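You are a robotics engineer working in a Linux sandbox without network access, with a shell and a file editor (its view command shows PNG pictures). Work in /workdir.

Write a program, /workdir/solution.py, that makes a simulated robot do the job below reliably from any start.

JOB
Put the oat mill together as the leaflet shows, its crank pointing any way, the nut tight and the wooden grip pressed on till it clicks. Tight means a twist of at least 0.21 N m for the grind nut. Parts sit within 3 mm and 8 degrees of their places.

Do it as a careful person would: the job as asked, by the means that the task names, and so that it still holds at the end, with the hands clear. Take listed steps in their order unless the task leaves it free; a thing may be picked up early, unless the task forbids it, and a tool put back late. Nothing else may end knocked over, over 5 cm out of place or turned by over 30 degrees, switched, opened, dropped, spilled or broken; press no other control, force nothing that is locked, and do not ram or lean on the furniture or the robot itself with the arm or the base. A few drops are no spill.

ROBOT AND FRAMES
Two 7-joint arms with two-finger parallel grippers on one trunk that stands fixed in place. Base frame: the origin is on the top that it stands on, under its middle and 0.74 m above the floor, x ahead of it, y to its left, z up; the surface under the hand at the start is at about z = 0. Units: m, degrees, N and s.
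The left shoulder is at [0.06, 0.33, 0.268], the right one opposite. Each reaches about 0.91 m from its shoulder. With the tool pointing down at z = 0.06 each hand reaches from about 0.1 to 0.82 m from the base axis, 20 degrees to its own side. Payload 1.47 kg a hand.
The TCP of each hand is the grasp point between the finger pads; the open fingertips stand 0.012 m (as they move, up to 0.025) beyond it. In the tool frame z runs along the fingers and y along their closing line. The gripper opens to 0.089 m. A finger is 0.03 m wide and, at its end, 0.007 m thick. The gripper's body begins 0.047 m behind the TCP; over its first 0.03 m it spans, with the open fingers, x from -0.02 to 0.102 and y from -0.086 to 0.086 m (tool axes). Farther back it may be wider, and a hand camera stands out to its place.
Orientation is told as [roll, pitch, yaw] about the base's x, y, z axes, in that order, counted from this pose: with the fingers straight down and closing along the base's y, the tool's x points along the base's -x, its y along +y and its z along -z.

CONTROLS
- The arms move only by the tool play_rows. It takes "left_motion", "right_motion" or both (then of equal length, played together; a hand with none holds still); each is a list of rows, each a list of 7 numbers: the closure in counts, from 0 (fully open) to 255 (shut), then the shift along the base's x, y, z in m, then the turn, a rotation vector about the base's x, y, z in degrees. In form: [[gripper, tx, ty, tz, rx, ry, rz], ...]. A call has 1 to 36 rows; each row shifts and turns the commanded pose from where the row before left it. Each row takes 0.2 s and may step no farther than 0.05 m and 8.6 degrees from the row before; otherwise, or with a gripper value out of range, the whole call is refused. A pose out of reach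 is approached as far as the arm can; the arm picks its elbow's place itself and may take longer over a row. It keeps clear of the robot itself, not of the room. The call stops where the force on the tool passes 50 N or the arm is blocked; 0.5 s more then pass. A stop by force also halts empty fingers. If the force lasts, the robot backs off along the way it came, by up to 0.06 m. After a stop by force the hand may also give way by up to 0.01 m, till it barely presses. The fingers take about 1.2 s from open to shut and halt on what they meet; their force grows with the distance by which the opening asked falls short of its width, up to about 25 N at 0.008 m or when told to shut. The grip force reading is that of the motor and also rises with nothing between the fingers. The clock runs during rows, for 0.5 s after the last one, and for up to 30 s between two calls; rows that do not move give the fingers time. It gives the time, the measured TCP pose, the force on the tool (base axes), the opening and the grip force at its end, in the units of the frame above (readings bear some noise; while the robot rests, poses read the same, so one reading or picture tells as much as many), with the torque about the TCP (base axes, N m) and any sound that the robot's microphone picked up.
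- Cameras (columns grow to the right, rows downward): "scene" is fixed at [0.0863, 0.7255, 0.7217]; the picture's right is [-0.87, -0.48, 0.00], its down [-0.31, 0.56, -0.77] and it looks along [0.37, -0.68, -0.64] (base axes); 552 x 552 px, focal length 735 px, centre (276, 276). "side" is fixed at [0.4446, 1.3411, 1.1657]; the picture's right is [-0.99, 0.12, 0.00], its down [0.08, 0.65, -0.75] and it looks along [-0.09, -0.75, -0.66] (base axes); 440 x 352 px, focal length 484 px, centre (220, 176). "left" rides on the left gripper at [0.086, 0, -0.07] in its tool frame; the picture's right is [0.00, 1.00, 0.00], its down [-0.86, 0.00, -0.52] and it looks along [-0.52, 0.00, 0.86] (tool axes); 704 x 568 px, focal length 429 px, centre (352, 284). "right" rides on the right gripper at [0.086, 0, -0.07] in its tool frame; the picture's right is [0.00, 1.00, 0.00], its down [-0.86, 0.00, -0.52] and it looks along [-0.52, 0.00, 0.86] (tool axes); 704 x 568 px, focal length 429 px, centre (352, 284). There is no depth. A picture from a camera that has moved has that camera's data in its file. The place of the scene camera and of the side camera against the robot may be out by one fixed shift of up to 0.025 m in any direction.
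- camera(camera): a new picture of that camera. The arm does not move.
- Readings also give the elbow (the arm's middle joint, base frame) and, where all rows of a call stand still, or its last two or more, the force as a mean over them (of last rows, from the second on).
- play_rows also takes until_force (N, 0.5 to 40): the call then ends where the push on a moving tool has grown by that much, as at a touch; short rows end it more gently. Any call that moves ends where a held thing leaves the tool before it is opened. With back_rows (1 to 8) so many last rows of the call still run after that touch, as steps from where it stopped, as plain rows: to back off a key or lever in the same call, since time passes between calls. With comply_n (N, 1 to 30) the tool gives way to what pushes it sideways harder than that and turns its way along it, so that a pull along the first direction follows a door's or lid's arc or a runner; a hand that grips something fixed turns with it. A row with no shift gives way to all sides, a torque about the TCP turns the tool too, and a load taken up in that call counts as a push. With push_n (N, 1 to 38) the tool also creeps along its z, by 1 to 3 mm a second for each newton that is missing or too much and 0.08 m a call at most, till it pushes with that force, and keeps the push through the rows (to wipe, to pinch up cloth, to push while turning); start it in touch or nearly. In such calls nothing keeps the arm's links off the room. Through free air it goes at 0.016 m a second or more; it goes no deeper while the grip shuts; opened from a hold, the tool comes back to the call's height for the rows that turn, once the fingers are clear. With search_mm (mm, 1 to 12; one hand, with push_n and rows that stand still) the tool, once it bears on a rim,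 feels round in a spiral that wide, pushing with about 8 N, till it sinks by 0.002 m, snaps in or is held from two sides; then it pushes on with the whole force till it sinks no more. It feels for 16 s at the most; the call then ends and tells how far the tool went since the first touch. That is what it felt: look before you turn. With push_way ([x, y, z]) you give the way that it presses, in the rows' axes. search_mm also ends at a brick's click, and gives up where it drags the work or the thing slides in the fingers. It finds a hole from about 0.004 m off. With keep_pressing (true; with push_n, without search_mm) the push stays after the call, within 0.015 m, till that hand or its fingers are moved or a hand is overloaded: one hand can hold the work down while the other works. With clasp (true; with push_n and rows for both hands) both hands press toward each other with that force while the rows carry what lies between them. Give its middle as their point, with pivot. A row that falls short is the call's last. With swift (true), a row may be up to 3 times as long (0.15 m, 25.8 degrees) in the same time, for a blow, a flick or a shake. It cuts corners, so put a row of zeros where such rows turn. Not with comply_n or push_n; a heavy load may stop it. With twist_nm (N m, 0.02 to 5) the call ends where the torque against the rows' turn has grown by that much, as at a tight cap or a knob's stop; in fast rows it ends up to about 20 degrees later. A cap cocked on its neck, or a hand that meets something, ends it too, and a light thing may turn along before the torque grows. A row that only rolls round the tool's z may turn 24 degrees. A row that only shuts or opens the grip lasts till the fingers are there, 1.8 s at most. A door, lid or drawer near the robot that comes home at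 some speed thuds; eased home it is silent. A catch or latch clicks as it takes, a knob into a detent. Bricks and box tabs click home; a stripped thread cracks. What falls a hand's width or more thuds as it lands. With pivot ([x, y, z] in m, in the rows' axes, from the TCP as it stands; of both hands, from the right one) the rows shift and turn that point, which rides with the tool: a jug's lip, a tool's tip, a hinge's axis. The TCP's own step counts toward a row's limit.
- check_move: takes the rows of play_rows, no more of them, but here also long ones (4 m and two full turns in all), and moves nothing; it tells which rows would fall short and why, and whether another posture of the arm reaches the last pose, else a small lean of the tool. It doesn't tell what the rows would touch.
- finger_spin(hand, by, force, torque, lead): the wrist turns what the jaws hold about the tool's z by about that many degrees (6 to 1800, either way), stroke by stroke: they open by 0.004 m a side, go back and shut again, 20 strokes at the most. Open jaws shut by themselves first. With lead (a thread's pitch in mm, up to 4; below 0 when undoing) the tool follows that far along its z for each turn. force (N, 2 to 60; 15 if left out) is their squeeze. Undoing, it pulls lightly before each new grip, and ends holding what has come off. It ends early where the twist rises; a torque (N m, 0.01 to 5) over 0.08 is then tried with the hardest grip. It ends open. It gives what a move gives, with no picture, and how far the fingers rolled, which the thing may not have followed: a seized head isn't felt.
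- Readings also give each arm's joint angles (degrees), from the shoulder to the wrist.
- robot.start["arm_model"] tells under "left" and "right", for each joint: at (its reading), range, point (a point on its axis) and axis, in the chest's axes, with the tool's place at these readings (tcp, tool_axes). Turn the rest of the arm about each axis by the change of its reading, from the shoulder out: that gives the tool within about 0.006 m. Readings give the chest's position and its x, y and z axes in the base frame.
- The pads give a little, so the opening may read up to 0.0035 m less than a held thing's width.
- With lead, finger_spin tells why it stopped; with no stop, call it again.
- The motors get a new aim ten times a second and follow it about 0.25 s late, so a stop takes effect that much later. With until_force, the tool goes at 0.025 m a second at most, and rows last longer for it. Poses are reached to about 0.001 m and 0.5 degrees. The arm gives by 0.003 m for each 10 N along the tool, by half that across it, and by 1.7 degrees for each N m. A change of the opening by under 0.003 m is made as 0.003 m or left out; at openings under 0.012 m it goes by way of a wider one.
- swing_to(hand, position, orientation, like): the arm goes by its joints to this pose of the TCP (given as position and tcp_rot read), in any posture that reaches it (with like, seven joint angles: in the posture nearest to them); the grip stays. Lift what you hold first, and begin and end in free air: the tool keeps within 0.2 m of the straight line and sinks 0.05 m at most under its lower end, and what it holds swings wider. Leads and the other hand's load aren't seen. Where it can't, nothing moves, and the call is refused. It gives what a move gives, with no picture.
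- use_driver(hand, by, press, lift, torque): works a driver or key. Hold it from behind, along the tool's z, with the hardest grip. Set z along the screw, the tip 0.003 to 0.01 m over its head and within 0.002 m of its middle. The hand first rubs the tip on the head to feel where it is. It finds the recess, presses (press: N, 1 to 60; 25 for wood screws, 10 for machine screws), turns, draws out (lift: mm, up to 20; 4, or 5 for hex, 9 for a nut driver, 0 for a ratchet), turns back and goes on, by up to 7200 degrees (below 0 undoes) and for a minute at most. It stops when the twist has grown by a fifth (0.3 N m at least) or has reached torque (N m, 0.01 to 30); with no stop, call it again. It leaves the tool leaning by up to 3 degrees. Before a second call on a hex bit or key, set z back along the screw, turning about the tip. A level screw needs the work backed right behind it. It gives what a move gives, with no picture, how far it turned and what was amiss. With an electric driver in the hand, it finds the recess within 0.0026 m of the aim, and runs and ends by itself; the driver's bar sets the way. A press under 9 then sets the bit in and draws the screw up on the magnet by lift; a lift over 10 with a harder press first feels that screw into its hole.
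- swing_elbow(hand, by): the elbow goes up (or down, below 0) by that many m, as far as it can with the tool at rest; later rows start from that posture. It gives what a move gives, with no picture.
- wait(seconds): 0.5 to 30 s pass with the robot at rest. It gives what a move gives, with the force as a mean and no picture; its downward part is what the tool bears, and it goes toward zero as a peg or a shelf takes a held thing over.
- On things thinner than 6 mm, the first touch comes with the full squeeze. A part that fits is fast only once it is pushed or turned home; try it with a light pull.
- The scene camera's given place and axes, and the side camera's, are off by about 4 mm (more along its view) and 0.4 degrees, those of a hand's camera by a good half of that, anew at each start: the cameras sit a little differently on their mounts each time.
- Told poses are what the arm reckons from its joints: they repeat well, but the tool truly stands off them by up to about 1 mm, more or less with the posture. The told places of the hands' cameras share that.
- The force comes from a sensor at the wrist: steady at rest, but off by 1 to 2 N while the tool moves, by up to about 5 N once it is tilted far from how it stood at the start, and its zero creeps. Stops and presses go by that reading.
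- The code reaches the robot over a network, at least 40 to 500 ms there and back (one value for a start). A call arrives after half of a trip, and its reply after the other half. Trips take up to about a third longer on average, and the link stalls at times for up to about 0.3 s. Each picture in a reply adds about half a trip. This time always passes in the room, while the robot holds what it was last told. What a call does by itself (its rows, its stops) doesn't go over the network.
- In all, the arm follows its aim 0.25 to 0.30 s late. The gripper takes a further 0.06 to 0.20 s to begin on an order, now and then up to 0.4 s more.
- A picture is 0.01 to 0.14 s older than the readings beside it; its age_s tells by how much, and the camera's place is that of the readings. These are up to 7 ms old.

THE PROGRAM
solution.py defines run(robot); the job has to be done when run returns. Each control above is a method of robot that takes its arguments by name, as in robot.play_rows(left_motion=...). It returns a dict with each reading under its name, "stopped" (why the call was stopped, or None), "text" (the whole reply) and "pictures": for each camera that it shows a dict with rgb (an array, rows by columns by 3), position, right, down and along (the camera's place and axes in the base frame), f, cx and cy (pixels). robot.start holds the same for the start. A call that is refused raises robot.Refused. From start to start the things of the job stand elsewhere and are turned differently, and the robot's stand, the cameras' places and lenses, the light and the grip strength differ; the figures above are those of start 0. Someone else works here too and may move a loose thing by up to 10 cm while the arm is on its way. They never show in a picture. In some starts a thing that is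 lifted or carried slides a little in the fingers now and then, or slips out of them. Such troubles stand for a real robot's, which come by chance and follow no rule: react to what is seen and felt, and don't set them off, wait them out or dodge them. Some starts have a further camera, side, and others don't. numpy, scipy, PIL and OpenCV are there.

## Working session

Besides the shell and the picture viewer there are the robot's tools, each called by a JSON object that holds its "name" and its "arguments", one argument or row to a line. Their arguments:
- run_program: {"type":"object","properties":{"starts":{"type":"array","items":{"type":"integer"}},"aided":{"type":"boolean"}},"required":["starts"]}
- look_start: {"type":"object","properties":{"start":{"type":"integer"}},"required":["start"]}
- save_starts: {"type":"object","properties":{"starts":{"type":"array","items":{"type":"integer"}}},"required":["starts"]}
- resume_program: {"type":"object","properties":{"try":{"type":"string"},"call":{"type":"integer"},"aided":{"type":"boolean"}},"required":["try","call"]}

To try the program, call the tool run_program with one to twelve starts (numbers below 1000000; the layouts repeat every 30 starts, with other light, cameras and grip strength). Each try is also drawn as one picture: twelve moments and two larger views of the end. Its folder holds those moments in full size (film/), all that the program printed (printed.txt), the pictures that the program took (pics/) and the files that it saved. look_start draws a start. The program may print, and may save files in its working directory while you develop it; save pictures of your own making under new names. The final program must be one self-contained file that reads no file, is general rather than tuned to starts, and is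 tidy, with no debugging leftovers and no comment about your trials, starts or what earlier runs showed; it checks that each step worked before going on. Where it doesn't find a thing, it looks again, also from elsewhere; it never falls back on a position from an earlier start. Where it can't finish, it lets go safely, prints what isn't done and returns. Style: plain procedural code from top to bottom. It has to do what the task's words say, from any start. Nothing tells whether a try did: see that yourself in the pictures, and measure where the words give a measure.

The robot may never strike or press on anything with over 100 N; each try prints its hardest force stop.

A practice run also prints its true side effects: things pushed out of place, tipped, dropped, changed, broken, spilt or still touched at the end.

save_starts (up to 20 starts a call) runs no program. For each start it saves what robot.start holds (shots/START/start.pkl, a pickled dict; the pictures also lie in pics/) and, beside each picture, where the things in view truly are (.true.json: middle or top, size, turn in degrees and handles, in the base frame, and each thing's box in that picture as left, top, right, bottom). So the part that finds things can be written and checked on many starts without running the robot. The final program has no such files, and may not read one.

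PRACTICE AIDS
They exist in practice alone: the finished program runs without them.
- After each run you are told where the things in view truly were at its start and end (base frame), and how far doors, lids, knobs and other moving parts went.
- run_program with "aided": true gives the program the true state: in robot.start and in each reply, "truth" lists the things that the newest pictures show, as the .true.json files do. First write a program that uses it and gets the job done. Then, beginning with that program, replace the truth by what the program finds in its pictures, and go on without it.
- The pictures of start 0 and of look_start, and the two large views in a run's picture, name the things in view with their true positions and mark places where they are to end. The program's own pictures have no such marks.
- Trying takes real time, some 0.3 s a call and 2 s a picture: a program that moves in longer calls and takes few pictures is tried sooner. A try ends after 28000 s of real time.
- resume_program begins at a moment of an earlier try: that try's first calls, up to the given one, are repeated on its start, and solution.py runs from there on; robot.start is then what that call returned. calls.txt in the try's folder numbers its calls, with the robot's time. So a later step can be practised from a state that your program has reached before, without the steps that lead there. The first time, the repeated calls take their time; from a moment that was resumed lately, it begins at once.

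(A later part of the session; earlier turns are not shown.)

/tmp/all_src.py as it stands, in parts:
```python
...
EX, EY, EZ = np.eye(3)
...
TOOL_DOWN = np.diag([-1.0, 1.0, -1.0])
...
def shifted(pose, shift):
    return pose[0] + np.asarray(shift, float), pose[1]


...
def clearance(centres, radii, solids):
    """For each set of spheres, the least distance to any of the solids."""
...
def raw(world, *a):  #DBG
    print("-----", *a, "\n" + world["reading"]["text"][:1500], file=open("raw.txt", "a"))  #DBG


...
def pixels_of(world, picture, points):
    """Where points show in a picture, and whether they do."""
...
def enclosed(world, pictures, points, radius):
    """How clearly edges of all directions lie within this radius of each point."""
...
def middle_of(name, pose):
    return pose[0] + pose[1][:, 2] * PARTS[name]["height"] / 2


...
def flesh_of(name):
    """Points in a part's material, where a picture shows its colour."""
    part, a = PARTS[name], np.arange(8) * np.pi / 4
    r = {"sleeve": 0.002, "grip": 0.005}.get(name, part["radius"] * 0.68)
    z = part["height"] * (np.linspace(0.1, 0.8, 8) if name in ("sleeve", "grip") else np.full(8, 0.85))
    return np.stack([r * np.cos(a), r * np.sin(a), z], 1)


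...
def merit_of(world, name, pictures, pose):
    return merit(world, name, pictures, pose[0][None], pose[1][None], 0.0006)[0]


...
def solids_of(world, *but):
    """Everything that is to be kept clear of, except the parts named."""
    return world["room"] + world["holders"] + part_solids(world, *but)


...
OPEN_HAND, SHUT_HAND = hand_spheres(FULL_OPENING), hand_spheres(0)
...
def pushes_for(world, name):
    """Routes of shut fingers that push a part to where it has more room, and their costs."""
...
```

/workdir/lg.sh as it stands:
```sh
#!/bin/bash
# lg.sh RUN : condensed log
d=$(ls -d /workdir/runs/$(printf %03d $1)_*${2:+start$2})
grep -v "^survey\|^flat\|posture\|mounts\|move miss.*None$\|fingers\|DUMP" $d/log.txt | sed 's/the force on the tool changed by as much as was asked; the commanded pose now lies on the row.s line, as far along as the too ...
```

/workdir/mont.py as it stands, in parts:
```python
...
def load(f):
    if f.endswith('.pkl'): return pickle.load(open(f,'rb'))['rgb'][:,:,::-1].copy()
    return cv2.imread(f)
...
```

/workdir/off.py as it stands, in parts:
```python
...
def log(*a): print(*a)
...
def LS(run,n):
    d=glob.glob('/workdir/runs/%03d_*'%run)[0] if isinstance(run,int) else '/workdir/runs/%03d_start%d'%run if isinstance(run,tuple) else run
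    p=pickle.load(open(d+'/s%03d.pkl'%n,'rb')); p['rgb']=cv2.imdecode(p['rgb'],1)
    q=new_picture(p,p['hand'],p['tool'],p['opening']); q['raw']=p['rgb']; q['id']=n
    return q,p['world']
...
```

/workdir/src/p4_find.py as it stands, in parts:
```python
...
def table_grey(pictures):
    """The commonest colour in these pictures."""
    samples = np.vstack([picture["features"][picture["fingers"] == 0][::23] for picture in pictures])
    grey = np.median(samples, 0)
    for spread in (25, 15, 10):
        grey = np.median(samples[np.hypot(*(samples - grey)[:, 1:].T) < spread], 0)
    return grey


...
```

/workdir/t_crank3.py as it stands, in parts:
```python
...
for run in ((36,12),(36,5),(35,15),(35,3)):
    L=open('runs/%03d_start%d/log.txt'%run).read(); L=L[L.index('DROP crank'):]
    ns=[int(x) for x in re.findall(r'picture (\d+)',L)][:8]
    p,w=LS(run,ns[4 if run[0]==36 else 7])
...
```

{"name": "run_program", "arguments": {
  "starts": [5,12,2,9,17,22,29],
  "aided": true
}}

```text
start 5: the program ran to its end; ended at 581 s after 286 calls; force stops 0; side effects: none; picture: runs/037_start5/film.png
truly, at the start (base frame, m): mill stand middle [0.41, -0.021, 0.085], turned -158.0 degrees; flour pan middle [0.459, 0.356, 0.023], turned -33.0 degrees; grey bed stone middle [0.235, 0.23, 0.009], turned -134.0 degrees; square drive sleeve middle [0.468, -0.345, 0.044], turned -90.0 degrees; beige runner stone middle [0.318, 0.318, 0.021], turned -91.0 degrees; copper hopper middle [0.388, -0.215, 0.026], turned -90.0 degrees; black crank middle [0.468, -0.224, 0.033], turned -90.0 degrees; white collar middle [0.235, -0.227, 0.005], turned 10.0 degrees; grind nut middle [0.262, -0.316, 0.01], turned 40.0 degrees; wooden grip middle [0.417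, -0.353, 0.023], turned -137.0 degrees; parts board middle [0.392, 0.286, 0.005], turned -91.0 degrees; oat mill leaflet middle [0.634, 0.017, 0.133], turned -91.0 degrees; parts board middle [0.393, -0.275, 0.013], turned -90.0 degrees; teal washcloth middle [0.355, -0.48, 0.023], its own corners [[0.35, -0.489, 0.003], [0.463, -0.502, 0.005], [0.404, -0.533, 0.036], [0.226, -0.507, 0.003]], 26% lying open
truly, at the end (base frame, m): mill stand middle [0.41, -0.021, 0.085], turned -158.0 degrees; flour pan middle [0.41, -0.021, 0.031], turned -60.0 degrees; grey bed stone middle [0.41, -0.021, 0.065], turned 61.0 degrees; square drive sleeve middle [0.411, -0.021, 0.108], turned -50.0 degrees; beige runner stone middle [0.411, -0.02, 0.085], turned 40.0 degrees; copper hopper middle [0.41, -0.021, 0.112], turned -50.0 degrees; black crank middle [0.429, -0.043, 0.141], turned -50.0 degrees; white collar middle [0.235, -0.227, 0.005], turned 10.0 degrees; grind nut middle [0.262, -0.316, 0.01], turned 40.0 degrees; wooden grip middle [0.412, -0.356, 0.023], turned -146.0 degrees; oat mill leaflet middle [0.634, 0.017, 0.133], turned -91.0 degrees; parts board middle [0.393, -0.275, 0.013], turned -90.0 degrees; parts board middle [0.392, 0.286, 0.005], turned -91.0 degrees
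test drop crank 0
Mishap: the black crank is not in the fingers
Mishap: the fingers can't get round the black crank

start 12: the program ran to its end; ended at 631 s after 265 calls; force stops 0; side effects: none; picture: runs/037_start12/film.png
truly, at the start (base frame, m): mill stand middle [0.337, 0.199, 0.085], turned 109.0 degrees; flour pan middle [0.408, 0.457, 0.023], turned 91.0 degrees; grey bed stone middle [0.273, 0.355, 0.019], turned -90.0 degrees; square drive sleeve middle [0.418, -0.195, 0.044], turned -90.0 degrees; beige runner stone middle [0.191, 0.37, 0.011], turned -34.0 degrees; copper hopper middle [0.284, -0.107, 0.026], turned 2.0 degrees; black crank middle [0.418, -0.074, 0.033], turned -90.0 degrees; white collar middle [0.194, -0.052, 0.005], turned -147.0 degrees; grind nut middle [0.201, -0.167, 0.008], turned 159.0 degrees; wooden grip middle [0.486, -0.162, 0.013], turned 15.0 degrees; oat mill leaflet middle [0.598, 0.201, 0.133], turned -90.0 degrees; parts board middle [0.343, -0.125, 0.013], turned -90.0 degrees; parts board middle [0.343, 0.425, 0.005], turned -90.0 degrees; teal washcloth middle [0.305, -0.33, 0.023], its own corners [[0.3, -0.339, 0.003], [0.413, -0.352, 0.005], [0.354, -0.383, 0.036], [0.176, -0.357, 0.003]], 26% lying open
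truly, at the end (base frame, m): mill stand middle [0.337, 0.199, 0.085], turned 109.0 degrees; flour pan middle [0.337, 0.2, 0.031], turned 61.0 degrees; grey bed stone middle [0.337, 0.199, 0.065], turned -90.0 degrees; square drive sleeve middle [0.337, 0.2, 0.108], turned 46.0 degrees; beige runner stone middle [0.337, 0.2, 0.085], turned -135.0 degrees; copper hopper middle [0.337, 0.2, 0.112], turned -44.0 degrees; black crank middle [0.318, 0.178, 0.141], turned -134.0 degrees; white collar middle [0.194, -0.052, 0.005], turned -147.0 degrees; grind nut middle [0.201, -0.167, 0.008], turned 159.0 degrees; wooden grip middle [0.486, -0.162, 0.013], turned 15.0 degrees; oat mill leaflet middle [0.598, 0.201, 0.133], turned -90.0 degrees; parts board middle [0.343, 0.425, 0.005], turned -90.0 degrees; parts board middle [0.343, -0.125, 0.013], turned -90.0 degrees
test drop crank 0
Mishap: the black crank is not in the fingers
Mishap: the fingers can't get round the black crank

start 2: the program ran to its end; ended at 513 s after 247 calls; force stops 0; side effects: none; picture: runs/037_start2/film.png
truly, at the start (base frame, m): mill stand middle [0.352, -0.061, 0.085], turned -49.0 degrees; flour pan middle [0.483, 0.261, 0.023], turned -117.0 degrees; grey bed stone middle [0.234, 0.123, 0.009], turned 103.0 degrees; square drive sleeve middle [0.457, -0.453, 0.044], turned -93.0 degrees; beige runner stone middle [0.28, 0.233, 0.02], turned -17.0 degrees; copper hopper middle [0.392, -0.337, 0.026], turned -111.0 degrees; black crank middle [0.463, -0.332, 0.033], turned -93.0 degrees; white collar middle [0.311, -0.376, 0.015], turned -93.0 degrees; grind nut middle [0.272, -0.34, 0.018], turned 82.0 degrees; wooden grip middle [0.305, -0.43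, 0.023], turned 26.0 degrees; parts board middle [0.386, -0.38, 0.013], turned -93.0 degrees; oat mill leaflet middle [0.643, -0.1, 0.133], turned -90.0 degrees; parts board middle [0.406, 0.191, 0.005], turned -89.0 degrees; teal washcloth middle [0.355, -0.58, 0.023], its own corners [[0.35, -0.589, 0.003], [0.463, -0.602, 0.005], [0.404, -0.633, 0.036], [0.226, -0.607, 0.003]], 26% lying open
truly, at the end (base frame, m): mill stand middle [0.352, -0.061, 0.085], turned -49.0 degrees; flour pan middle [0.353, -0.061, 0.031], turned -163.0 degrees; grey bed stone middle [0.352, -0.061, 0.065], turned 73.0 degrees; square drive sleeve middle [0.352, -0.061, 0.108], turned -34.0 degrees; beige runner stone middle [0.352, -0.061, 0.085], turned 58.0 degrees; copper hopper middle [0.352, -0.061, 0.112], turned -33.0 degrees; black crank middle [0.336, -0.084, 0.141], turned -124.0 degrees; white collar middle [0.311, -0.376, 0.015], turned -93.0 degrees; grind nut middle [0.272, -0.34, 0.018], turned 82.0 degrees; wooden grip middle [0.309, -0.434, 0.023], turned -46.0 degrees; oat mill leaflet middle [0.643, -0.1, 0.133], turned -90.0 degrees; parts board middle [0.406, 0.191, 0.005], turned -89.0 degrees; parts board middle [0.386, -0.38, 0.013], turned -93.0 degrees
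test drop crank 1
Mishap: the black crank is not in the fingers
Mishap: the fingers can't get round the black crank

start 9: the program ran to its end; ended at 986 s after 388 calls; force stops 0; side effects: none; picture: runs/037_start9/film.png
truly, at the start (base frame, m): mill stand middle [0.424, -0.023, 0.085], turned 163.0 degrees; flour pan middle [0.423, 0.235, 0.023], turned -54.0 degrees; grey bed stone middle [0.233, 0.216, 0.009], turned 125.0 degrees; square drive sleeve middle [0.478, -0.337, 0.044], turned -92.0 degrees; beige runner stone middle [0.265, 0.304, 0.019], turned 86.0 degrees; copper hopper middle [0.36, -0.172, 0.026], turned -100.0 degrees; black crank middle [0.482, -0.216, 0.033], turned -92.0 degrees; white collar middle [0.172, -0.256, 0.005], turned -159.0 degrees; grind nut middle [0.247, -0.238, 0.008], turned -41.0 degrees; wooden grip middle [0.42, -0.207, 0.023], turned -168.0 degrees; parts board middle [0.405, -0.264, 0.013], turned -92.0 degrees; parts board middle [0.393, 0.275, 0.005], turned -90.0 degrees; oat mill leaflet middle [0.649, -0.019, 0.133], turned -90.0 degrees; teal washcloth middle [0.355, -0.48, 0.023], its own corners [[0.35, -0.489, 0.003], [0.463, -0.502, 0.005], [0.404, -0.533, 0.036], [0.226, -0.507, 0.003]], 26% lying open
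truly, at the end (base frame, m): mill stand middle [0.424, -0.023, 0.085], turned 163.0 degrees; flour pan middle [0.423, -0.023, 0.031], turned -84.0 degrees; grey bed stone middle [0.424, -0.023, 0.065], turned 155.0 degrees; square drive sleeve middle [0.424, -0.024, 0.108], turned -48.0 degrees; beige runner stone middle [0.424, -0.024, 0.085], turned 132.0 degrees; copper hopper middle [0.424, -0.024, 0.112], turned -139.0 degrees; black crank middle [0.518, 0.002, 0.013], turned -57.0 degrees; white collar middle [0.172, -0.256, 0.005], turned -159.0 degrees; grind nut middle [0.247, -0.238, 0.008], turned -41.0 degrees; wooden grip middle [0.417, -0.202, 0.023], turned 123.0 degrees
test drop crank 1
Mishap: the black crank is not in the fingers
Mishap: the fingers can't get round the black crank
Mishap: the fingers can't get round the black crank
Mishap: the fingers can't get round the black crank
Mishap: the fingers can't get round the black crank
Mishap: the fingers can't get round the black crank
Mishap: the fingers can't get round the black crank
Stopped, as the fingers can't get round the black crank. Not done: black crank, white collar, grind nut, wooden grip.

start 17: the program ran to its end; ended at 1528 s after 469 calls; force stops 0; side effects: none; picture: runs/037_start17/film.png
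truly, at the start (base frame, m): mill stand middle [0.282, -0.097, 0.085], turned 140.0 degrees; flour pan middle [0.37, 0.23, 0.023], turned 39.0 degrees; grey bed stone middle [0.208, 0.092, 0.019], turned -136.0 degrees; square drive sleeve middle [0.368, -0.445, 0.044], turned -90.0 degrees; beige runner stone middle [0.133, 0.211, 0.011], turned -107.0 degrees; copper hopper middle [0.272, -0.472, 0.026], turned 146.0 degrees; black crank middle [0.368, -0.324, 0.033], turned -90.0 degrees; white collar middle [0.168, -0.365, 0.011], turned 82.0 degrees; grind nut middle [0.217, -0.368, 0.018], turned 75.0 degrees; wooden grip middle [0.226, -0.275, 0.023], turned 155.0 degrees; oat mill leaflet middle [0.543, -0.1, 0.133], turned -90.0 degrees; parts board middle [0.293, -0.375, 0.013], turned -90.0 degrees; teal washcloth middle [0.255, -0.58, 0.023], its own corners [[0.25, -0.589, 0.003], [0.363, -0.602, 0.005], [0.304, -0.633, 0.036], [0.126, -0.607, 0.003]], 26% lying open; parts board middle [0.289, 0.181, 0.005], turned -82.0 degrees
truly, at the end (base frame, m): mill stand middle [0.282, -0.097, 0.085], turned 140.0 degrees; flour pan middle [0.282, -0.097, 0.031], turned -22.0 degrees; grey bed stone middle [0.283, -0.097, 0.065], turned -166.0 degrees; square drive sleeve middle [0.283, -0.097, 0.108], turned -14.0 degrees; beige runner stone middle [0.283, -0.098, 0.085], turned -14.0 degrees; copper hopper middle [0.283, -0.097, 0.112], turned 166.0 degrees; black crank middle [0.44, -0.17, 0.018], turned -93.0 degrees; white collar middle [0.167, -0.365, 0.011], turned 82.0 degrees; grind nut middle [0.217, -0.368, 0.018], turned 75.0 degrees; wooden grip middle [0.22, -0.276, 0.023], turned -175.0 degrees
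test drop crank 1
Mishap: the black crank is not in the fingers
Mishap: the black crank is not where it seemed to be
Mishap: the fingers can't get round the black crank
Mishap: the fingers can't get round the black crank
Mishap: the fingers can't get round the black crank
Mishap: the fingers can't get round the black crank
Mishap: the fingers can't get round the black crank
Mishap: the fingers can't get round the black crank
Stopped, as the fingers can't get round the black crank. Not done: black crank, white collar, grind nut, wooden grip.

start 22: the program ran to its end; ended at 615 s after 318 calls; force stops 0; side effects: none; picture: runs/037_start22/film.png
truly, at the start (base frame, m): mill stand middle [0.197, 0.039, 0.085], turned -29.0 degrees; flour pan middle [0.322, 0.238, 0.023], turned -19.0 degrees; grey bed stone middle [0.159, 0.2, 0.016], turned -46.0 degrees; square drive sleeve middle [0.368, -0.345, 0.044], turned -90.0 degrees; copper hopper middle [0.306, -0.362, 0.026], turned 133.0 degrees; black crank middle [0.368, -0.224, 0.033], turned -90.0 degrees; white collar middle [0.213, -0.188, 0.015], turned 167.0 degrees; grind nut middle [0.126, -0.249, 0.008], turned -171.0 degrees; wooden grip middle [0.22, -0.285, 0.023], turned 145.0 degrees; parts board middle [0.293, 0.275, 0.005], turned -90.0 degrees; oat mill leaflet middle [0.543, -0.022, 0.133], turned -90.0 degrees; parts board middle [0.293, -0.275, 0.013], turned -90.0 degrees; teal washcloth middle [0.255, -0.48, 0.023], its own corners [[0.25, -0.489, 0.003], [0.363, -0.502, 0.005], [0.304, -0.533, 0.036], [0.126, -0.507, 0.003]], 26% lying open
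truly, at the end (base frame, m): mill stand middle [0.197, 0.039, 0.085], turned -29.0 degrees; flour pan middle [0.196, 0.039, 0.031], turned 161.0 degrees; grey bed stone middle [0.197, 0.039, 0.065], turned 31.0 degrees; square drive sleeve middle [0.197, 0.039, 0.108], turned 6.0 degrees; beige runner stone middle [0.197, 0.039, 0.085], turned 94.0 degrees; copper hopper middle [0.197, 0.038, 0.112], turned -174.0 degrees; black crank middle [0.201, 0.011, 0.141], turned -83.0 degrees; white collar middle [0.213, -0.188, 0.015], turned 167.0 degrees; grind nut middle [0.126, -0.249, 0.008], turned -171.0 degrees; wooden grip middle [0.216, -0.288, 0.023], turned -146.0 degrees; parts board middle [0.293, 0.275, 0.005], turned -90.0 degrees; oat mill leaflet middle [0.543, -0.022, 0.133], turned -90.0 degrees; parts board middle [0.293, -0.275, 0.013], turned -90.0 degrees; bath bomb press leaflet middle [0.542, 0.45, 0.893], turned -90.0 degrees
Mishap: the beige runner stone can't be put on with this hold
test drop crank 1
Mishap: the black crank is not in the fingers
Mishap: the fingers can't get round the black crank

start 29: the program ran to its end; ended at 463 s after 233 calls; force stops 0; side effects: none; picture: runs/037_start29/film.png
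truly, at the start (base frame, m): mill stand middle [0.361, -0.097, 0.085], turned 109.0 degrees; flour pan middle [0.471, 0.221, 0.023], turned 69.0 degrees; grey bed stone middle [0.237, 0.172, 0.009], turned 12.0 degrees; square drive sleeve middle [0.468, -0.445, 0.044], turned -90.0 degrees; beige runner stone middle [0.322, 0.21, 0.021], turned -100.0 degrees; copper hopper middle [0.404, -0.454, 0.026], turned 3.0 degrees; black crank middle [0.468, -0.324, 0.033], turned -90.0 degrees; white collar middle [0.194, -0.331, 0.005], turned 133.0 degrees; grind nut middle [0.265, -0.316, 0.013], turned -142.0 degrees; wooden grip middle [0.299, -0.427, 0.023], turned -35.0 degrees; parts board middle [0.393, -0.375, 0.013], turned -90.0 degrees; oat mill leaflet middle [0.653, -0.095, 0.133], turned -90.0 degrees; parts board middle [0.39, 0.168, 0.005], turned -100.0 degrees; teal washcloth middle [0.355, -0.58, 0.023], its own corners [[0.35, -0.589, 0.003], [0.463, -0.602, 0.005], [0.404, -0.633, 0.036], [0.226, -0.607, 0.003]], 26% lying open
truly, at the end (base frame, m): mill stand middle [0.361, -0.097, 0.085], turned 109.0 degrees; flour pan middle [0.361, -0.097, 0.031], turned 8.0 degrees; grey bed stone middle [0.361, -0.097, 0.065], turned 72.0 degrees; square drive sleeve middle [0.361, -0.096, 0.108], turned -27.0 degrees; beige runner stone middle [0.362, -0.096, 0.085], turned -119.0 degrees; copper hopper middle [0.362, -0.097, 0.112], turned 63.0 degrees; black crank middle [0.336, -0.083, 0.141], turned 153.0 degrees; white collar middle [0.194, -0.331, 0.005], turned 133.0 degrees; grind nut middle [0.265, -0.317, 0.012], turned -147.0 degrees; wooden grip middle [0.301, -0.434, 0.023], turned -73.0 degrees; oat mill leaflet middle [0.653, -0.095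, 0.133], turned -90.0 degrees; parts board middle [0.39, 0.168, 0.005], turned -100.0 degrees; parts board middle [0.393, -0.376, 0.013], turned -90.0 degrees
test drop crank 2
Mishap: the black crank is not in the fingers
```

```bash
cd /workdir && for s in 9 17; do echo "#### $s"; W=170 ./lg.sh 37 $s | sed -n '/DROP crank/,$p' | grep -v "picture\|lower\|on shaft\| mill" | awk '/look at/{c++; if(c%2==0) next} {print}' | head -42; done; for s in 5 12 2 22; do echo "#### $s"; W=170 ./lg.sh 37 $s | sed -n '/DROP crank/,$p' | grep "DROP\|find again\|push\|grasp crank\|set down"; done
```

```text
#### 9
DROP crank 1 [ 0.4784 -0.0344 0.1838]
find again crank right 0.63 (array([ 0.503, 0.026, -0. ]), array([ 0., -0., 1.])) ERR [ 0.8 -0.2 -0.5] tilt 0/0
find again crank left 0.75 (array([0.503, 0.025, 0. ]), array([-0., 0., 1.])) ERR [ 0.8 -1.3 -0.5] tilt 0/0
 look at crank 0.86 [502.6 26.5 0.1] [0. 0. 1.] -57.2 moved 1.5 ERR [ 0.3 0.1 -0.4] tilt 0/0
 push crank [0.5363 0.0125 0.0296] [0.4933 0.087 0.0296] [-0.2962 -0.171 -0.9397] 4.598729628054805
 move miss [ 0.5 0.5 24.3 -0. -0.1 -0.2] r9: the force on the tool changed by as much as was asked; the c
 look at crank 0.77 [502.4 26.3 0. ] [0. 0. 1.] -57.1 moved 4.9 ERR [ 0.2 -0.1 -0.5] tilt 0/0
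 look at crank 0.84 [502.4 26.4 0.1] [0. 0. 1.] -57.2 moved 0.2 ERR [ 0.1 0.1 -0.4] tilt 0/0
 push crank [0.5361 0.0124 0.0296] [0.4931 0.0868 0.0296] [-0.2962 -0.171 -0.9397] 4.606907628113924
 move miss [ 0.2 0.5 13.5 -0.1 -0.3 0.1] r12: the force on the tool changed by as much as was asked; the 
 look at crank 0.84 [502.6 26.2 0. ] [0. 0. 1.] -57.1 moved 5.3 ERR [ 0.3 -0.1 -0.5] tilt 0/0
 look at crank 0.82 [502.5 26.1 0. ] [0. 0. 1.] -57.1 moved 0.2 ERR [ 0.3 -0.2 -0.5] tilt 0/0
 push crank [0.5363 0.0121 0.0296] [0.4933 0.0866 0.0296] [-0.2962 -0.171 -0.9397] 4.572711815191553
 move miss [ 0.3 0.4 12.6 -0. -0.5 0.3] r12: the force on the tool changed by as much as was asked; the 
 look at crank 0.76 [502.6 26.5 0. ] [0. 0. 1.] -57.1 moved 5.7 ERR [ 0.3 0.2 -0.5] tilt 0/0
 look at crank 0.85 [502.5 26.3 0.1] [0. 0. 1.] -57.0 moved 0.1 ERR [ 0.3 -0. -0.4] tilt 0/0
 push crank [0.5362 0.0123 0.0296] [0.4932 0.0868 0.0296] [-0.2962 -0.171 -0.9397] 4.597449574413957
 move miss [ 0.3 0. 14.8 0.1 -0.2 0. ] r11: the force on the tool changed by as much as was asked; the 
 look at crank 0.75 [502.7 26.4 0.1] [0. 0. 1.] -57.1 moved 5.8 ERR [ 0.4 0. -0.4] tilt 0/0
 look at crank 0.85 [502.3 26.5 0.1] [0. 0. 1.] -57.2 moved 0.4 ERR [ 0.1 0.1 -0.4] tilt 0/0
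 push crank [0.5361 0.0125 0.0296] [0.4931 0.0869 0.0296] [-0.2962 -0.171 -0.9397] 4.574839877098147
 move miss [ 0.6 0. 15.2 -0.2 -0. 0.1] r12: the force on the tool changed by as much as was asked; the 
 look at crank 0.79 [502.5 26.3 0. ] [0. 0. 1.] -57.2 moved 5.4 ERR [ 0.3 -0. -0.5] tilt 0/0
 look at crank 0.85 [502.4 26.1 0. ] [0. 0. 1.] -57.0 moved 0.2 ERR [ 0.2 -0.2 -0.5] tilt 0/0
 push crank [0.5362 0.0122 0.0296] [0.4932 0.0867 0.0296] [-0.2962 -0.171 -0.9397] 4.573674480004922
 move miss [-0.5 -0.9 12.1 0. -0.2 0.1] r12: the force on the tool changed by as much as was asked; the 
 look at crank 0.78 [502.7 26.4 0.1] [0. 0. 1.] -57.1 moved 4.9 ERR [ 0.4 0. -0.4] tilt 0/0
 look at crank 0.85 [502.5 26.3 0.1] [0. 0. 1.] -57.1 moved 0.2 ERR [ 0.3 -0.1 -0.4] tilt 0/0
 push crank [0.5361 0.0122 0.0296] [0.4931 0.0866 0.0296] [-0.2962 -0.171 -0.9397] 4.636268856657054
 move miss [ 0.4 0.4 12.7 0. -0.4 0.2] r12: the force on the tool changed by as much as was asked; the 
 look at crank 0.78 [502.6 26.4 0. ] [0. 0. 1.] -57.1 moved 5.6 ERR [ 0.4 0. -0.5] tilt 0/0
#### 17
DROP crank 1 [ 0.303 -0.1473 0.1835]
find again crank right 0.4 (array([ 0.428, -0.141, 0.017]), array([1. , 0.01, 0.02])) ERR [ 4. 0.2 -3.7] tilt 88/52
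find again crank left 0.42 (array([0.193, 0.281, 0.026]), array([-0.19, 0.98, 0.02])) ERR [-218.3 469.1 2.8] tilt 88/52
find again crank right 0.42 (array([0.193, 0.281, 0.026]), array([-0.19, 0.98, 0.02])) ERR [-218.3 469.1 2.8] tilt 88/52
find again crank left 0.46 (array([ 0.302, -0.08 , 0.038]), array([-0.94, -0.31, -0.12])) ERR [-137. 59.1 16. ] tilt 96/52
 look at crank 0.43 [291.8 -85.5 60.2] [ 0.04 0.99 -0.1 ] -180.0 moved 23.5 ERR [-172.2 96.9 32.5] tilt 95/52
 look at crank 0.08 [292.2 -86.2 57.6] [ 0.06 0.98 -0.19] 179.7 moved 3.5 ERR [-171.9 96.1 30.1] tilt 100/52
MISHAP the black crank is not where it seemed to be
find again crank right 0.4 (array([ 0.444, -0.142, 0.016]), array([-1. , 0. , 0.01])) ERR [-5.3 -0.6 -2.7] tilt 89/52
find again crank left 0.4 (array([ 0.444, -0.142, 0.016]), array([-1. , 0. , 0.01])) ERR [-5.3 -0.6 -2.7] tilt 89/52
find again crank right 0.4 (array([ 0.444, -0.142, 0.016]), array([-1. , 0. , 0.01])) ERR [-5.3 -0.6 -2.7] tilt 89/52
find again crank left 0.4 (array([ 0.444, -0.142, 0.016]), array([-1. , 0. , 0.01])) ERR [-5.3 -0.6 -2.7] tilt 89/52
 look at crank 0.4 [ 443.6 -140.7 29.6] [-0.98 -0.12 0.16] -84.9 moved 2.7 ERR [-3.1 -0.5 9.3] tilt 80/52
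 push crank [ 0.4151 -0.1441 0.0635] [ 0.4409 -0.141 0.0635] [ 0. 0. -1.] 2.4825806451612906
 look at crank 0.32 [ 463.3 -138.2 31.6] [-0.97 -0.15 0.19] -83.7 moved 0.8 ERR [14.3 1.8 9.7] tilt 79/44
find again crank right 0.39 (array([ 0.445, -0.139, 0.012]), array([-0.99, 0.02, -0.17])) ERR [ -6.9 2.5 -13.7] tilt 99/44
find again crank left 0.43 (array([0.188, 0.282, 0.024]), array([-0.14, 0.99, 0.07])) ERR [-225.7 469.1 -0. ] tilt 86/44
find again crank right 0.43 (array([0.188, 0.282, 0.024]), array([-0.14, 0.99, 0.07])) ERR [-225.7 469.1 -0. ] tilt 86/44
find again crank left 0.43 (array([0.188, 0.282, 0.024]), array([-0.14, 0.99, 0.07])) ERR [-225.7 469.1 -0. ] tilt 86/44
 look at crank 0.5 [185.4 284.6 26.1] [-0.13 0.99 -0.07] 7.3 moved 3.8 ERR [-227.6 470.7 4.7] tilt 94/44
 push crank [0.1988 0.323 0.0444] [0.2018 0.2971 0.0444] [-0.584 -0.0667 -0.809 ] 3.8496948635714885
 look at crank 0.51 [208.1 286.4 15.1] [-0.12 0.99 0.03] 7.3 moved 26.9 ERR [-205. 472.5 -6.4] tilt 88/44
 look at crank 0.59 [206.2 287.3 17.2] [-0.13 0.99 -0.08] 6.9 moved 16.3 ERR [-206.7 473.1 -4.9] tilt 94/44
 push crank [0.2255 0.2637 0.0681] [0.2191 0.2889 0.0681] [-0.1574 0.6232 -0.766 ] 3.4825806451612906
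 look at crank 0.46 [217.9 309.5 42.6] [ 0.28 -0.94 0.18] -159.6 moved 16.8 ERR [-244. 458.2 16.7] tilt 79/44
 look at crank 0.56 [219.5 305.2 24.9] [ 0.26 -0.96 0.11] -163.7 moved 16.5 ERR [-244.5 455.3 2. ] tilt 83/44
 push crank [0.2303 0.2643 0.0552] [0.2236 0.2895 0.0552] [-0.1662 0.6209 -0.766 ] 3.4825806451612906
 look at crank 0.57 [220.5 308.9 40.3] [ 0.27 -0.95 0.15] -161.2 moved 22.1 ERR [-242.2 458.2 15.4] tilt 81/44
 look at crank 0.53 [218.7 304.1 33.9] [ 0.26 -0.96 0.05] -163.8 moved 15.3 ERR [-244.4 454.4 7.2] tilt 86/44
 push crank [0.2333 0.2656 0.0707] [0.2263 0.2906 0.0707] [-0.174 0.6188 -0.766 ] 3.4825806451612906
 look at crank 0.51 [173.5 283.1 15.9] [-0.13 0.98 -0.15] 6.4 moved 59.8 ERR [-239.6 468.6 -7.7] tilt 98/44
 look at crank 0.55 [186.5 285.2 27.4] [-0.13 0.99 -0.09] 7.5 moved 13.9 ERR [-226.3 471.3 9.5] tilt 95/44
 look at crank 0.61 [175.1 282. 16.7] [-0.12 0.99 -0.05] 7.2 moved 15.7 ERR [-237.6 468. -1.9] tilt 92/44
 push crank [0.1829 0.3208 0.0439] [0.1861 0.295 0.0439] [-0.5832 -0.0734 -0.809 ] 3.8496948635714885
 look at crank 0.47 [218.9 303.7 28.4] [ 0.27 -0.96 0. ] -164.1 moved 20.0 ERR [-244.8 454. 3.9] tilt 89/44
 look at crank 0.46 [216.7 303.9 36.2] [ 0.26 -0.96 0.08] -163.3 moved 8.8 ERR [-245.9 454.1 8.4] tilt 85/44
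 push crank [0.2275 0.2635 0.0655] [0.2208 0.2886 0.0655] [-0.1664 0.6209 -0.766 ] 3.4825806451612906
 look at crank 0.45 [221.7 289.9 17.1] [-0.11 0.99 -0.08] 6.8 moved 31.2 ERR [-191. 475.7 -0.8] tilt 94/44
#### 5
DROP crank 0 [ 0.4673 -0.1963 0.1047]
find again crank right 0.72 (array([ 0.435, -0.113, 0.021]), array([0.94, 0.33, 0.07])) ERR [ 0.6 -0.5 2.8] tilt 86/90
 push crank [ 0.4631 -0.1051 0.0459] [ 0.4384 -0.113 0.0459] [ 0. 0. -1.] 2.4825806451612906
 grasp crank right (180, -10, True) direct True 2.8 of 26 total 2.98 [ 16. 4. 12. 131. 2. 49. 92.] 0.0887
#### 12
DROP crank 0 [ 0.4181 -0.0447 0.1052]
find again crank right 0.8 (array([0.424, 0.04 , 0.024]), array([-0.97, 0.23, 0.01])) ERR [0.3 0.6 4.7] tilt 89/90
 push crank [0.416 0.1283 0.046 ] [0.4411 0.1215 0.046 ] [ 0. 0. -1.] 2.4825806451612906
 grasp crank left (180, 0, True) direct True 1.14 of 102 total 1.35 [-12. 7. 41. 131. -6. 44. -74.] 0.0887
#### 2
DROP crank 1 [ 0.4259 -0.3614 0.1769]
find again crank right 0.76 (array([ 0.439, -0.203, 0.016]), array([-0.84, 0.54, 0.01])) ERR [-2. -1.2 1.3] tilt 89/90
 push crank [ 0.4161 -0.1862 0.046 ] [ 0.4379 -0.2003 0.046 ] [ 0. 0. -1.] 2.4825806451612906
 grasp crank right (0, 0, True) direct True 1.14 of 107 total 1.3 [ 16. -2. 2. 140. 0. 42. -35.] 0.0887
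#### 22
DROP crank 1 [ 0.2307 -0.0062 0.184 ]
find again crank right 0.69 (array([0.29 , 0.043, 0. ]), array([0., 0., 1.])) ERR [-0.4 0.8 -0.5] tilt 0/0
 push crank [0.2814 0.0779 0.0268] [ 0.3036 -0.0052 0.0268] [ 0. 0. -1.] 1.5542857142857143
 grasp crank right (0, 0, True) direct True 1.14 of 103 total 1.32 [ 35. -6. 15. 144. 2. 42. 30.] 0.0887
```

```bash
cd /workdir && ls runs/037_start17/o*crank*.jpg | head -30; python3 - <<'E'
import glob,cv2,numpy as np
fs=sorted(glob.glob('/workdir/runs/037_start17/o*crank*.jpg'))[2:14]
ims=[cv2.putText(cv2.imread(f),f[-14:],(3,15),0,0.5,(0,0,255),1) for f in fs]
while len(ims)%4: ims.append(0*ims[0])
cv2.imwrite('/workdir/v/a.png',np.vstack([np.hstack(ims[k:k+4]) for k in range(0,len(ims),4)]))
E
```

```text
runs/037_start17/o041_crank.jpg
runs/037_start17/o042_crank.jpg
runs/037_start17/o043_crank_at.jpg
runs/037_start17/o056_crank.jpg
runs/037_start17/o057_crank.jpg
runs/037_start17/o070_crank.jpg
runs/037_start17/o071_crank.jpg
runs/037_start17/o072_crank.jpg
runs/037_start17/o073_crank.jpg
runs/037_start17/o086_crank.jpg
runs/037_start17/o087_crank.jpg
runs/037_start17/o088_crank.jpg
runs/037_start17/o089_crank.jpg
runs/037_start17/o090_crank.jpg
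runs/037_start17/o091_crank.jpg
runs/037_start17/o092_crank.jpg
runs/037_start17/o093_crank.jpg
runs/037_start17/o094_crank.jpg
runs/037_start17/o095_crank.jpg
runs/037_start17/o096_crank.jpg
runs/037_start17/o097_crank.jpg
runs/037_start17/o098_crank.jpg
runs/037_start17/o099_crank.jpg
runs/037_start17/o100_crank.jpg
runs/037_start17/o101_crank.jpg
runs/037_start17/o102_crank.jpg
runs/037_start17/o103_crank.jpg
runs/037_start17/o104_crank.jpg
runs/037_start17/o105_crank.jpg
runs/037_start17/o106_crank.jpg
```

View /workdir/v/a.png

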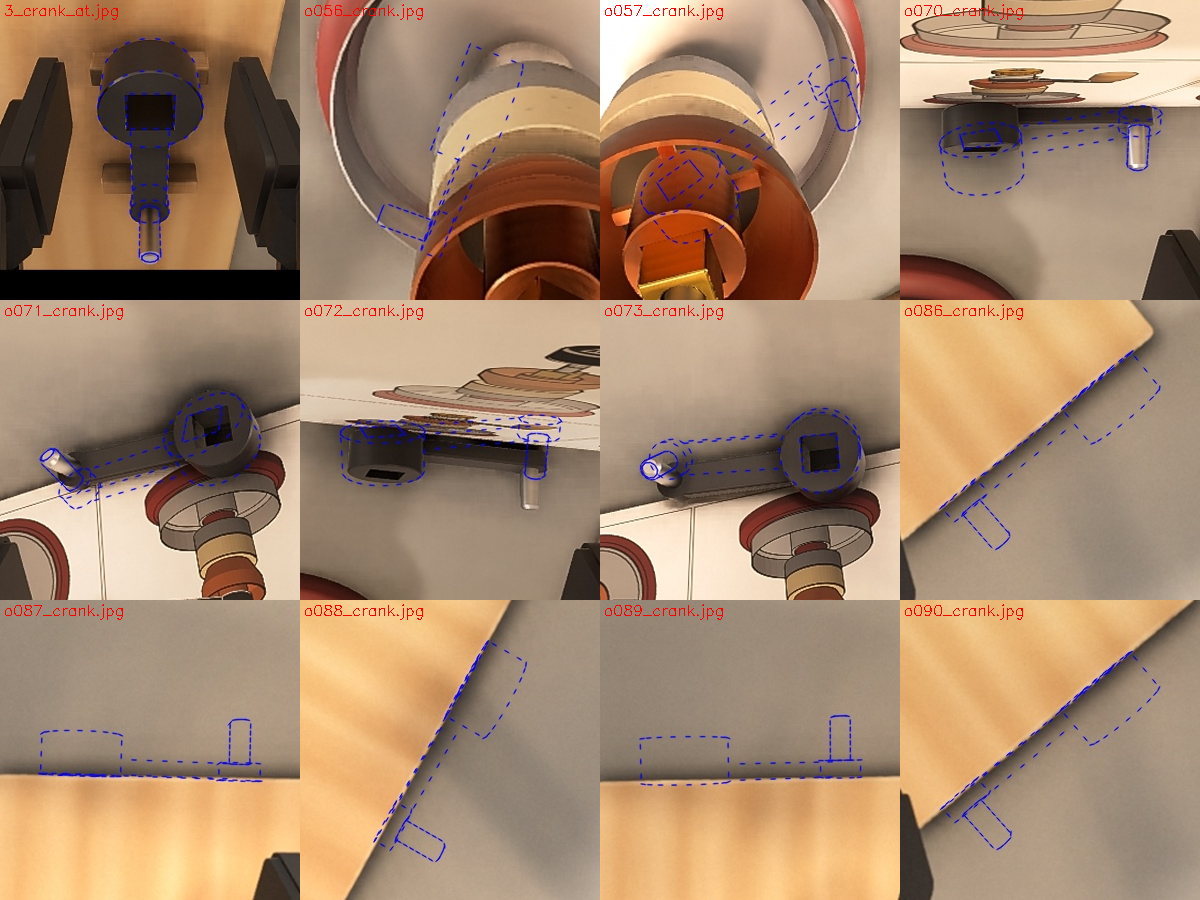

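```bash
cd /workdir && cat > t_ccol.py <<'E'
exec(open('off.py').read())
import re
rows=[]
for d in sorted(glob.glob('runs/03[1-7]_start*')):
    try: w=pickle.load(open(d+'/world_pan.pkl','rb'))
    except Exception: continue
    if 'crank' not in w['poses']: continue
    pose=w['poses']['crank']; pts=flesh_of('crank')@pose[1].T+pose[0]
    out=[]
    L=open(d+'/log.txt').read()
    ns=[4,5,6]+[int(x) for x in re.findall(r'picture (\d+)',L[L.index('===== crank'):])][:2] if '===== crank' in L else [4,5,6]
    for n in ns:
        p,_=LS(d,n)
        _,shown,index,_=pixels_of(w,p,pts)
        if shown.sum()>4: out.append(np.median((p['features'].reshape(-1,3)[index]-w['grey'][p['hand']])[shown,0]))
    print(d[5:],np.round(out)); rows+=out
print(np.percentile(rows,[0,2,10,50,90,98,100]))
E
python3 t_ccol.py | tail -32
```

```text
031_start25 [-35. -19. -73. -80.]
031_start29 [-52. -28. -40.  -3.   4.]
033_start0 [-42. -16.]
033_start2 [-58. -23. -38.]
033_start4 [-60. -50. -49.]
033_start6 [-51. -51. -43.]
034_start2 [-57. -24. -38.]
034_start23 [-58. -32. -29.]
034_start24 [-23. -23.]
034_start25 [-34. -22.]
034_start5 [-36. -22.]
034_start7 [-60. -47.]
035_start1 [-59. -46. -36. -76. -78.]
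035_start10 [-33. -28. -21. -28. -46.]
035_start15 [-59. -42. -55. -71.]
035_start21 [-32. -25. -26. -82. -92.]
035_start3 [-30. -30. -27. -71. -93.]
035_start8 [-49. -44. -28. -82. -94.]
036_start10 [-33. -29. -20. -40. -41.]
036_start12 [-26. -36. -31. -70. -79.]
036_start15 [-58. -42. -57. -72.]
036_start27 [-34. -26. -23. -32. -41.]
036_start3 [-31. -28. -28. -76. -90.]
036_start5 [-34. -23. -44. -43.]
037_start12 [-27. -36. -30. -73. -75.]
037_start17 [-66. -56. -41. -73. -75.]
037_start2 [-58. -24. -38. -52. -67.]
037_start22 [-29. -33. -26. -66. -80.]
037_start29 [-52. -28. -42. -49. -56.]
037_start5 [-36. -22. -37. -46.]
037_start9 [-50. -19. -84. -90.]
[-94.8171 -92.135  -77.0611 -41.3131 -23.0627 -17.5252   3.7777]
```

```bash
cd /workdir && cat > t_enc.py <<'E'
exec(open('off.py').read())
import re
for run in ((37,17),(37,5),(37,12),(37,2),(36,5),(35,15),(35,10),(37,9)):
    L=open('runs/%03d_start%d/log.txt'%run).read(); L=L[L.index('DROP crank'):]
    ns=[int(x) for x in re.findall(r'picture (\d+)',L)][:(50 if run==(37,17) else 6)]
    out=[]
    for n in ns:
        p,w=LS(run,n)
        if 'crank' in w['poses'] and not w['held']:
            pose=w['poses']['crank']; m=middle_of('crank',pose)
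            out.append((n,round(float(m[1]),2),round(float(merit_of(w,'crank',[p],pose)),2),round(float(enclosed(w,[p],m[None],0.025)[0]),2)))
    print(run,out)
    if run==(37,17):
        for ids,k in (((47,48,49),70),((50,51,52),86),((53,54,55),86)):
            pics=[LS(run,n)[0] for n in ids]; w=LS(run,k)[1]; pose=w['poses']['crank']; m=middle_of('crank',pose)
            print(ids,[p['hand'] for p in pics],m,merit_of(w,'crank',pics,pose),enclosed(w,pics,m[None],0.025))
E
python3 t_enc.py
```

```text
(37, 17) [(56, -0.08, 0.16, 1.0), (57, -0.08, 0.0, 1.0), (70, -0.14, 0.16, 1.0), (71, -0.14, 0.24, 1.0), (72, -0.14, 0.42, 1.0), (73, -0.14, 0.15, 1.0), (86, 0.29, 0.15, 1.0), (87, 0.29, 0.31, 0.73), (88, 0.27, 0.01, 1.0), (89, 0.29, 0.35, 0.69), (90, 0.29, 0.19, 0.9), (91, 0.3, 0.44, 0.75), (92, 0.32, 0.03, 0.33), (93, 0.3, 0.31, 0.66)]
(47, 48, 49) ['left', 'left', 'left'] [ 0.4363 -0.1416  0.016 ] 0.0 [0.]
(50, 51, 52) ['right', 'right', 'right'] [0.1872 0.2901 0.0249] 0.0 [0.]
(53, 54, 55) ['left', 'left', 'left'] [0.1872 0.2901 0.0249] 0.23342815075960116 [0.7827]
(37, 5) [(46, -0.11, 0.3, 1.0), (47, -0.11, 0.69, 1.0), (48, -0.12, 0.16, 1.0)]
(37, 12) [(47, 0.04, 0.02, 1.0), (48, 0.12, 0.4, 1.0), (49, 0.12, 0.25, 1.0)]
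(37, 2) [(45, -0.2, 0.55, 1.0), (46, -0.2, 0.44, 1.0), (47, -0.21, 0.22, 1.0)]
(36, 5) [(45, -0.12, 0.68, 1.0), (46, -0.12, 0.61, 1.0), (47, -0.14, 0.67, 1.0)]
(35, 15) []
(35, 10) []
(37, 9) []
```

```bash
cd /workdir && cat > t_p9.py <<'E'
exec(open('off.py').read())
w=pickle.load(open('runs/037_start9/world_mishap2.pkl','rb'))
routes,costs=pushes_for(w,'crank')
k=[k for k in np.argsort(costs) if np.linalg.norm(routes[k][1][0]-(0.5361,0.0124,0.0296))<0.001]
print(len(k),w['leaflet'],w['poses']['stand'][0])
for kk in k[:3]:
    s=routes[kk][1]; print(s[1])
    for up in (0,0.013,0.024):
        t=shifted(s,EZ*up); c=SHUT_HAND[:,:3]@t[1].T+t[0]
        d=sorted((round(float(clearance(c[None],SHUT_HAND[:,3],[dict(x,gap=0)])[0]),4),i,x['centre'].round(3).tolist()) for i,x in enumerate(solids_of(w)))[:3]
        sol=dict(solids_of(w)[d[0][1]],gap=0); j=np.argmin(clearance(c[:,None],SHUT_HAND[:,3:],[sol]))
        print(up,d,SHUT_HAND[j])
E
python3 t_p9.py; grep -n -A12 "until_force': 6" runs/037_start9/raw.txt | grep -i "force:\|stopped" | tail -12 | cut -c1-150
```

```text
5 (array([ 0.5537, -0.0202,  0.0001]), array([[ 1.    , -0.0008, -0.0001],
       [ 0.0008,  1.    ,  0.    ],
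       [ 0.0001, -0.    ,  1.    ]])) [ 0.4248 -0.0242  0.0019]
[[-0.8138 -0.5    -0.2962]
 [-0.4698  0.866  -0.171 ]
 [ 0.342  -0.     -0.9397]]
0 [(0.0011, 34, [0.524, -0.007, 0.004]), (0.002, 0, [0.3, 0.0, -0.5]), (0.0035, 6, [0.731, -0.02, 0.074])] [ 0.004  -0.0035  0.0213  0.0035]
0.013 [(0.0107, 33, [0.502, 0.026, 0.008]), (0.0112, 6, [0.731, -0.02, 0.074]), (0.0136, 34, [0.524, -0.007, 0.004])] [0.004  0.0035 0.0213 0.0035]
0.024 [(0.0176, 6, [0.731, -0.02, 0.074]), (0.0188, 33, [0.502, 0.026, 0.008]), (0.0235, 34, [0.524, -0.007, 0.004])] [-0.049 -0.007 -0.092  0.012]
[[-0.8138 -0.5    -0.2962]
 [-0.4698  0.866  -0.171 ]
 [ 0.342  -0.     -0.9397]]
0 [(0.0011, 34, [0.524, -0.007, 0.004]), (0.002, 0, [0.3, 0.0, -0.5]), (0.0035, 6, [0.731, -0.02, 0.074])] [ 0.004  -0.0035  0.0213  0.0035]
0.013 [(0.0107, 33, [0.502, 0.026, 0.008]), (0.0112, 6, [0.731, -0.02, 0.074]), (0.0136, 34, [0.524, -0.007, 0.004])] [0.004  0.0035 0.0213 0.0035]
0.024 [(0.0176, 6, [0.731, -0.02, 0.074]), (0.0188, 33, [0.502, 0.026, 0.008]), (0.0235, 34, [0.524, -0.007, 0.004])] [-0.049 -0.007 -0.092  0.012]
[[-0.8138 -0.5    -0.2962]
 [-0.4698  0.866  -0.171 ]
 [ 0.342  -0.     -0.9397]]
0 [(0.0011, 34, [0.524, -0.007, 0.004]), (0.002, 0, [0.3, 0.0, -0.5]), (0.0035, 6, [0.731, -0.02, 0.074])] [ 0.004  -0.0035  0.0213  0.0035]
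0.013 [(0.0107, 33, [0.502, 0.026, 0.008]), (0.0112, 6, [0.731, -0.02, 0.074]), (0.0136, 34, [0.524, -0.007, 0.004])] [0.004  0.0035 0.0213 0.0035]
0.024 [(0.0176, 6, [0.731, -0.02, 0.074]), (0.0188, 33, [0.502, 0.026, 0.008]), (0.0235, 34, [0.524, -0.007, 0.004])] [-0.049 -0.007 -0.092  0.012]
4668-left_force: [-0.3, -0.1, -0.3]
4671-left_grip_force: 22.8
4676-right_force: [-0.4, -1.1, 0.2]
5078-left_force: [-0.3, -0.3, -0.1]
5081-left_grip_force: 22.2
5086-right_force: [-0.5, -1.0, 0.3]
5488-left_force: [-2.5, 0.1, -0.1]
5491-left_grip_force: 22.7
5496-right_force: [-0.4, -1.2, 0.3]
5898-left_force: [-2.0, 0.7, 0.6]
5901-left_grip_force: 22.4
5906-right_force: [-0.4, -0.9, 0.3]
```

```bash
cd /workdir && python3 - <<'E'
import re
for f in ('runs/037_start9/raw.txt','runs/036_start5/raw.txt'):
    B=open(f).read().split('-----')
    for i,b in enumerate(B):
        if "until_force': 6" in b.split('\n')[0] and b.strip().startswith('[255') and 'changed by' in b:
            for bb in (B[i-1],b):
                print([l for l in bb.split('\n') if re.match(r'(left|right)_(force|torque|position)',l) and l.startswith('left' if '37' in f else 'right')])
            print()
E
```

```text
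['left_position: [0.4271, -0.0205, 0.1972]', 'left_force: [-0.5, 0.5, -0.3]', 'left_torque: [0.04, -0.04, 0.02]']
['left_position: [0.4268, -0.0201, 0.1964]', 'left_force: [-0.5, 0.5, -1.2]', 'left_torque: [0.06, -0.06, 0.02]']

['left_position: [0.5364, 0.012, 0.0897]', 'left_force: [0.0, 0.1, 0.2]', 'left_torque: [0.01, -0.01, 0.01]']
['left_position: [0.5368, 0.013, 0.0539]', 'left_force: [-0.2, -0.2, -0.1]', 'left_torque: [0.03, -0.02, 0.01]']

['left_position: [0.5368, 0.0128, 0.0898]', 'left_force: [-0.1, -0.2, 0.0]', 'left_torque: [0.04, 0.01, 0.0]']
['left_position: [0.5363, 0.0129, 0.0431]', 'left_force: [-1.1, 0.5, 2.0]', 'left_torque: [0.06, -0.2, 0.1]']

['left_position: [0.5363, 0.0118, 0.0895]', 'left_force: [0.0, 0.0, 0.3]', 'left_torque: [0.02, -0.03, 0.02]']
['left_position: [0.5366, 0.0125, 0.0422]', 'left_force: [-1.1, 0.2, 1.2]', 'left_torque: [0.04, -0.15, 0.06]']

['left_position: [0.537, 0.0129, 0.0902]', 'left_force: [-0.4, 0.0, -0.2]', 'left_torque: [0.03, -0.03, 0.02]']
['left_position: [0.5365, 0.0123, 0.0444]', 'left_force: [-0.3, -0.1, -0.3]', 'left_torque: [0.04, -0.02, 0.02]']

['left_position: [0.5366, 0.0129, 0.0899]', 'left_force: [-0.3, -0.1, -0.1]', 'left_torque: [0.01, -0.03, 0.01]']
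['left_position: [0.5367, 0.0125, 0.0448]', 'left_force: [-0.3, -0.3, -0.1]', 'left_torque: [0.06, -0.02, 0.0]']

['left_position: [0.5353, 0.012, 0.0892]', 'left_force: [-0.1, 0.0, 0.0]', 'left_torque: [0.02, 0.0, 0.02]']
['left_position: [0.5357, 0.0113, 0.0417]', 'left_force: [-2.5, 0.1, -0.1]', 'left_torque: [0.02, -0.13, 0.08]']

['left_position: [0.5365, 0.012, 0.0901]', 'left_force: [-0.2, -0.3, -0.1]', 'left_torque: [0.07, -0.02, 0.01]']
['left_position: [0.5365, 0.0126, 0.0423]', 'left_force: [-2.0, 0.7, 0.6]', 'left_torque: [0.01, -0.16, 0.14]']

['right_position: [0.2896, -0.3604, 0.507]', 'right_force: [0.0, -0.4, -0.8]', 'right_torque: [0.04, -0.01, -0.02]']
['right_position: [0.2896, -0.3604, 0.507]', 'right_force: [-0.2, -0.2, -0.7]', 'right_torque: [0.02, -0.04, 0.01]']

['right_position: [0.5336, -0.0927, 0.0964]', 'right_force: [0.3, -0.3, -1.2]', 'right_torque: [0.07, 0.05, 0.01]']
['right_position: [0.5328, -0.0938, 0.0447]', 'right_force: [-0.1, 0.0, -1.3]', 'right_torque: [0.01, 0.01, 0.02]']

['right_position: [0.5336, -0.0929, 0.097]', 'right_force: [0.0, 0.3, -1.1]', 'right_torque: [0.01, 0.01, 0.02]']
['right_position: [0.5327, -0.093, 0.0369]', 'right_force: [-0.3, 0.0, -1.0]', 'right_torque: [0.02, 0.02, 0.03]']
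```

```bash
cd /workdir && cat > t_bulge.py <<'E'
exec(open('off.py').read())
ims=[]
for st in (0,1,2,3):
    f='shots/%d/start.pkl'%st
    if not os.path.exists(f): continue
    s=pickle.load(open(f,'rb')); p=s['pictures']['scene']
    R=Rotation.from_euler('xyz',s['left_tcp_rot'],degrees=True).as_matrix()@TOOL_DOWN; t=np.array(s['left_position'])
    C=np.stack([p['right'],p['down'],p['along']],1)
    def px(P):
        l=(P-p['position'])@C; return l[:,:2]/l[:,2:]*p['f']+(p['cx'],p['cy']), l[:,2]
    c,_=px((t+R@[0,0,-0.08])[None]); c=c[0]; k=3.0; h=100
    M=np.array([[k,0,-k*(c[0]-h)],[0,k,-k*(c[1]-h)]])
    im=cv2.warpAffine(p['rgb'][:,:,::-1],M,(600,600),flags=cv2.INTER_CUBIC)
    B=OPEN_HAND[(OPEN_HAND[:,3]>0.01)&(np.abs(OPEN_HAND[:,1])<0.025)]
    q,d=px(B[:,:3]@R.T+t)
    for a,dd,r in zip(q,d,B[:,3]):
        cv2.circle(im,tuple((M@[*a,1]).astype(int).tolist()),int(r*p['f']/dd*k),(255,0,0),1)
    ims.append(im)
cv2.imwrite('v/a.png',np.hstack(ims[:2])); print(len(ims))
E
ls shots | head -3; python3 t_bulge.py
```

```text
0
1
10
4
```

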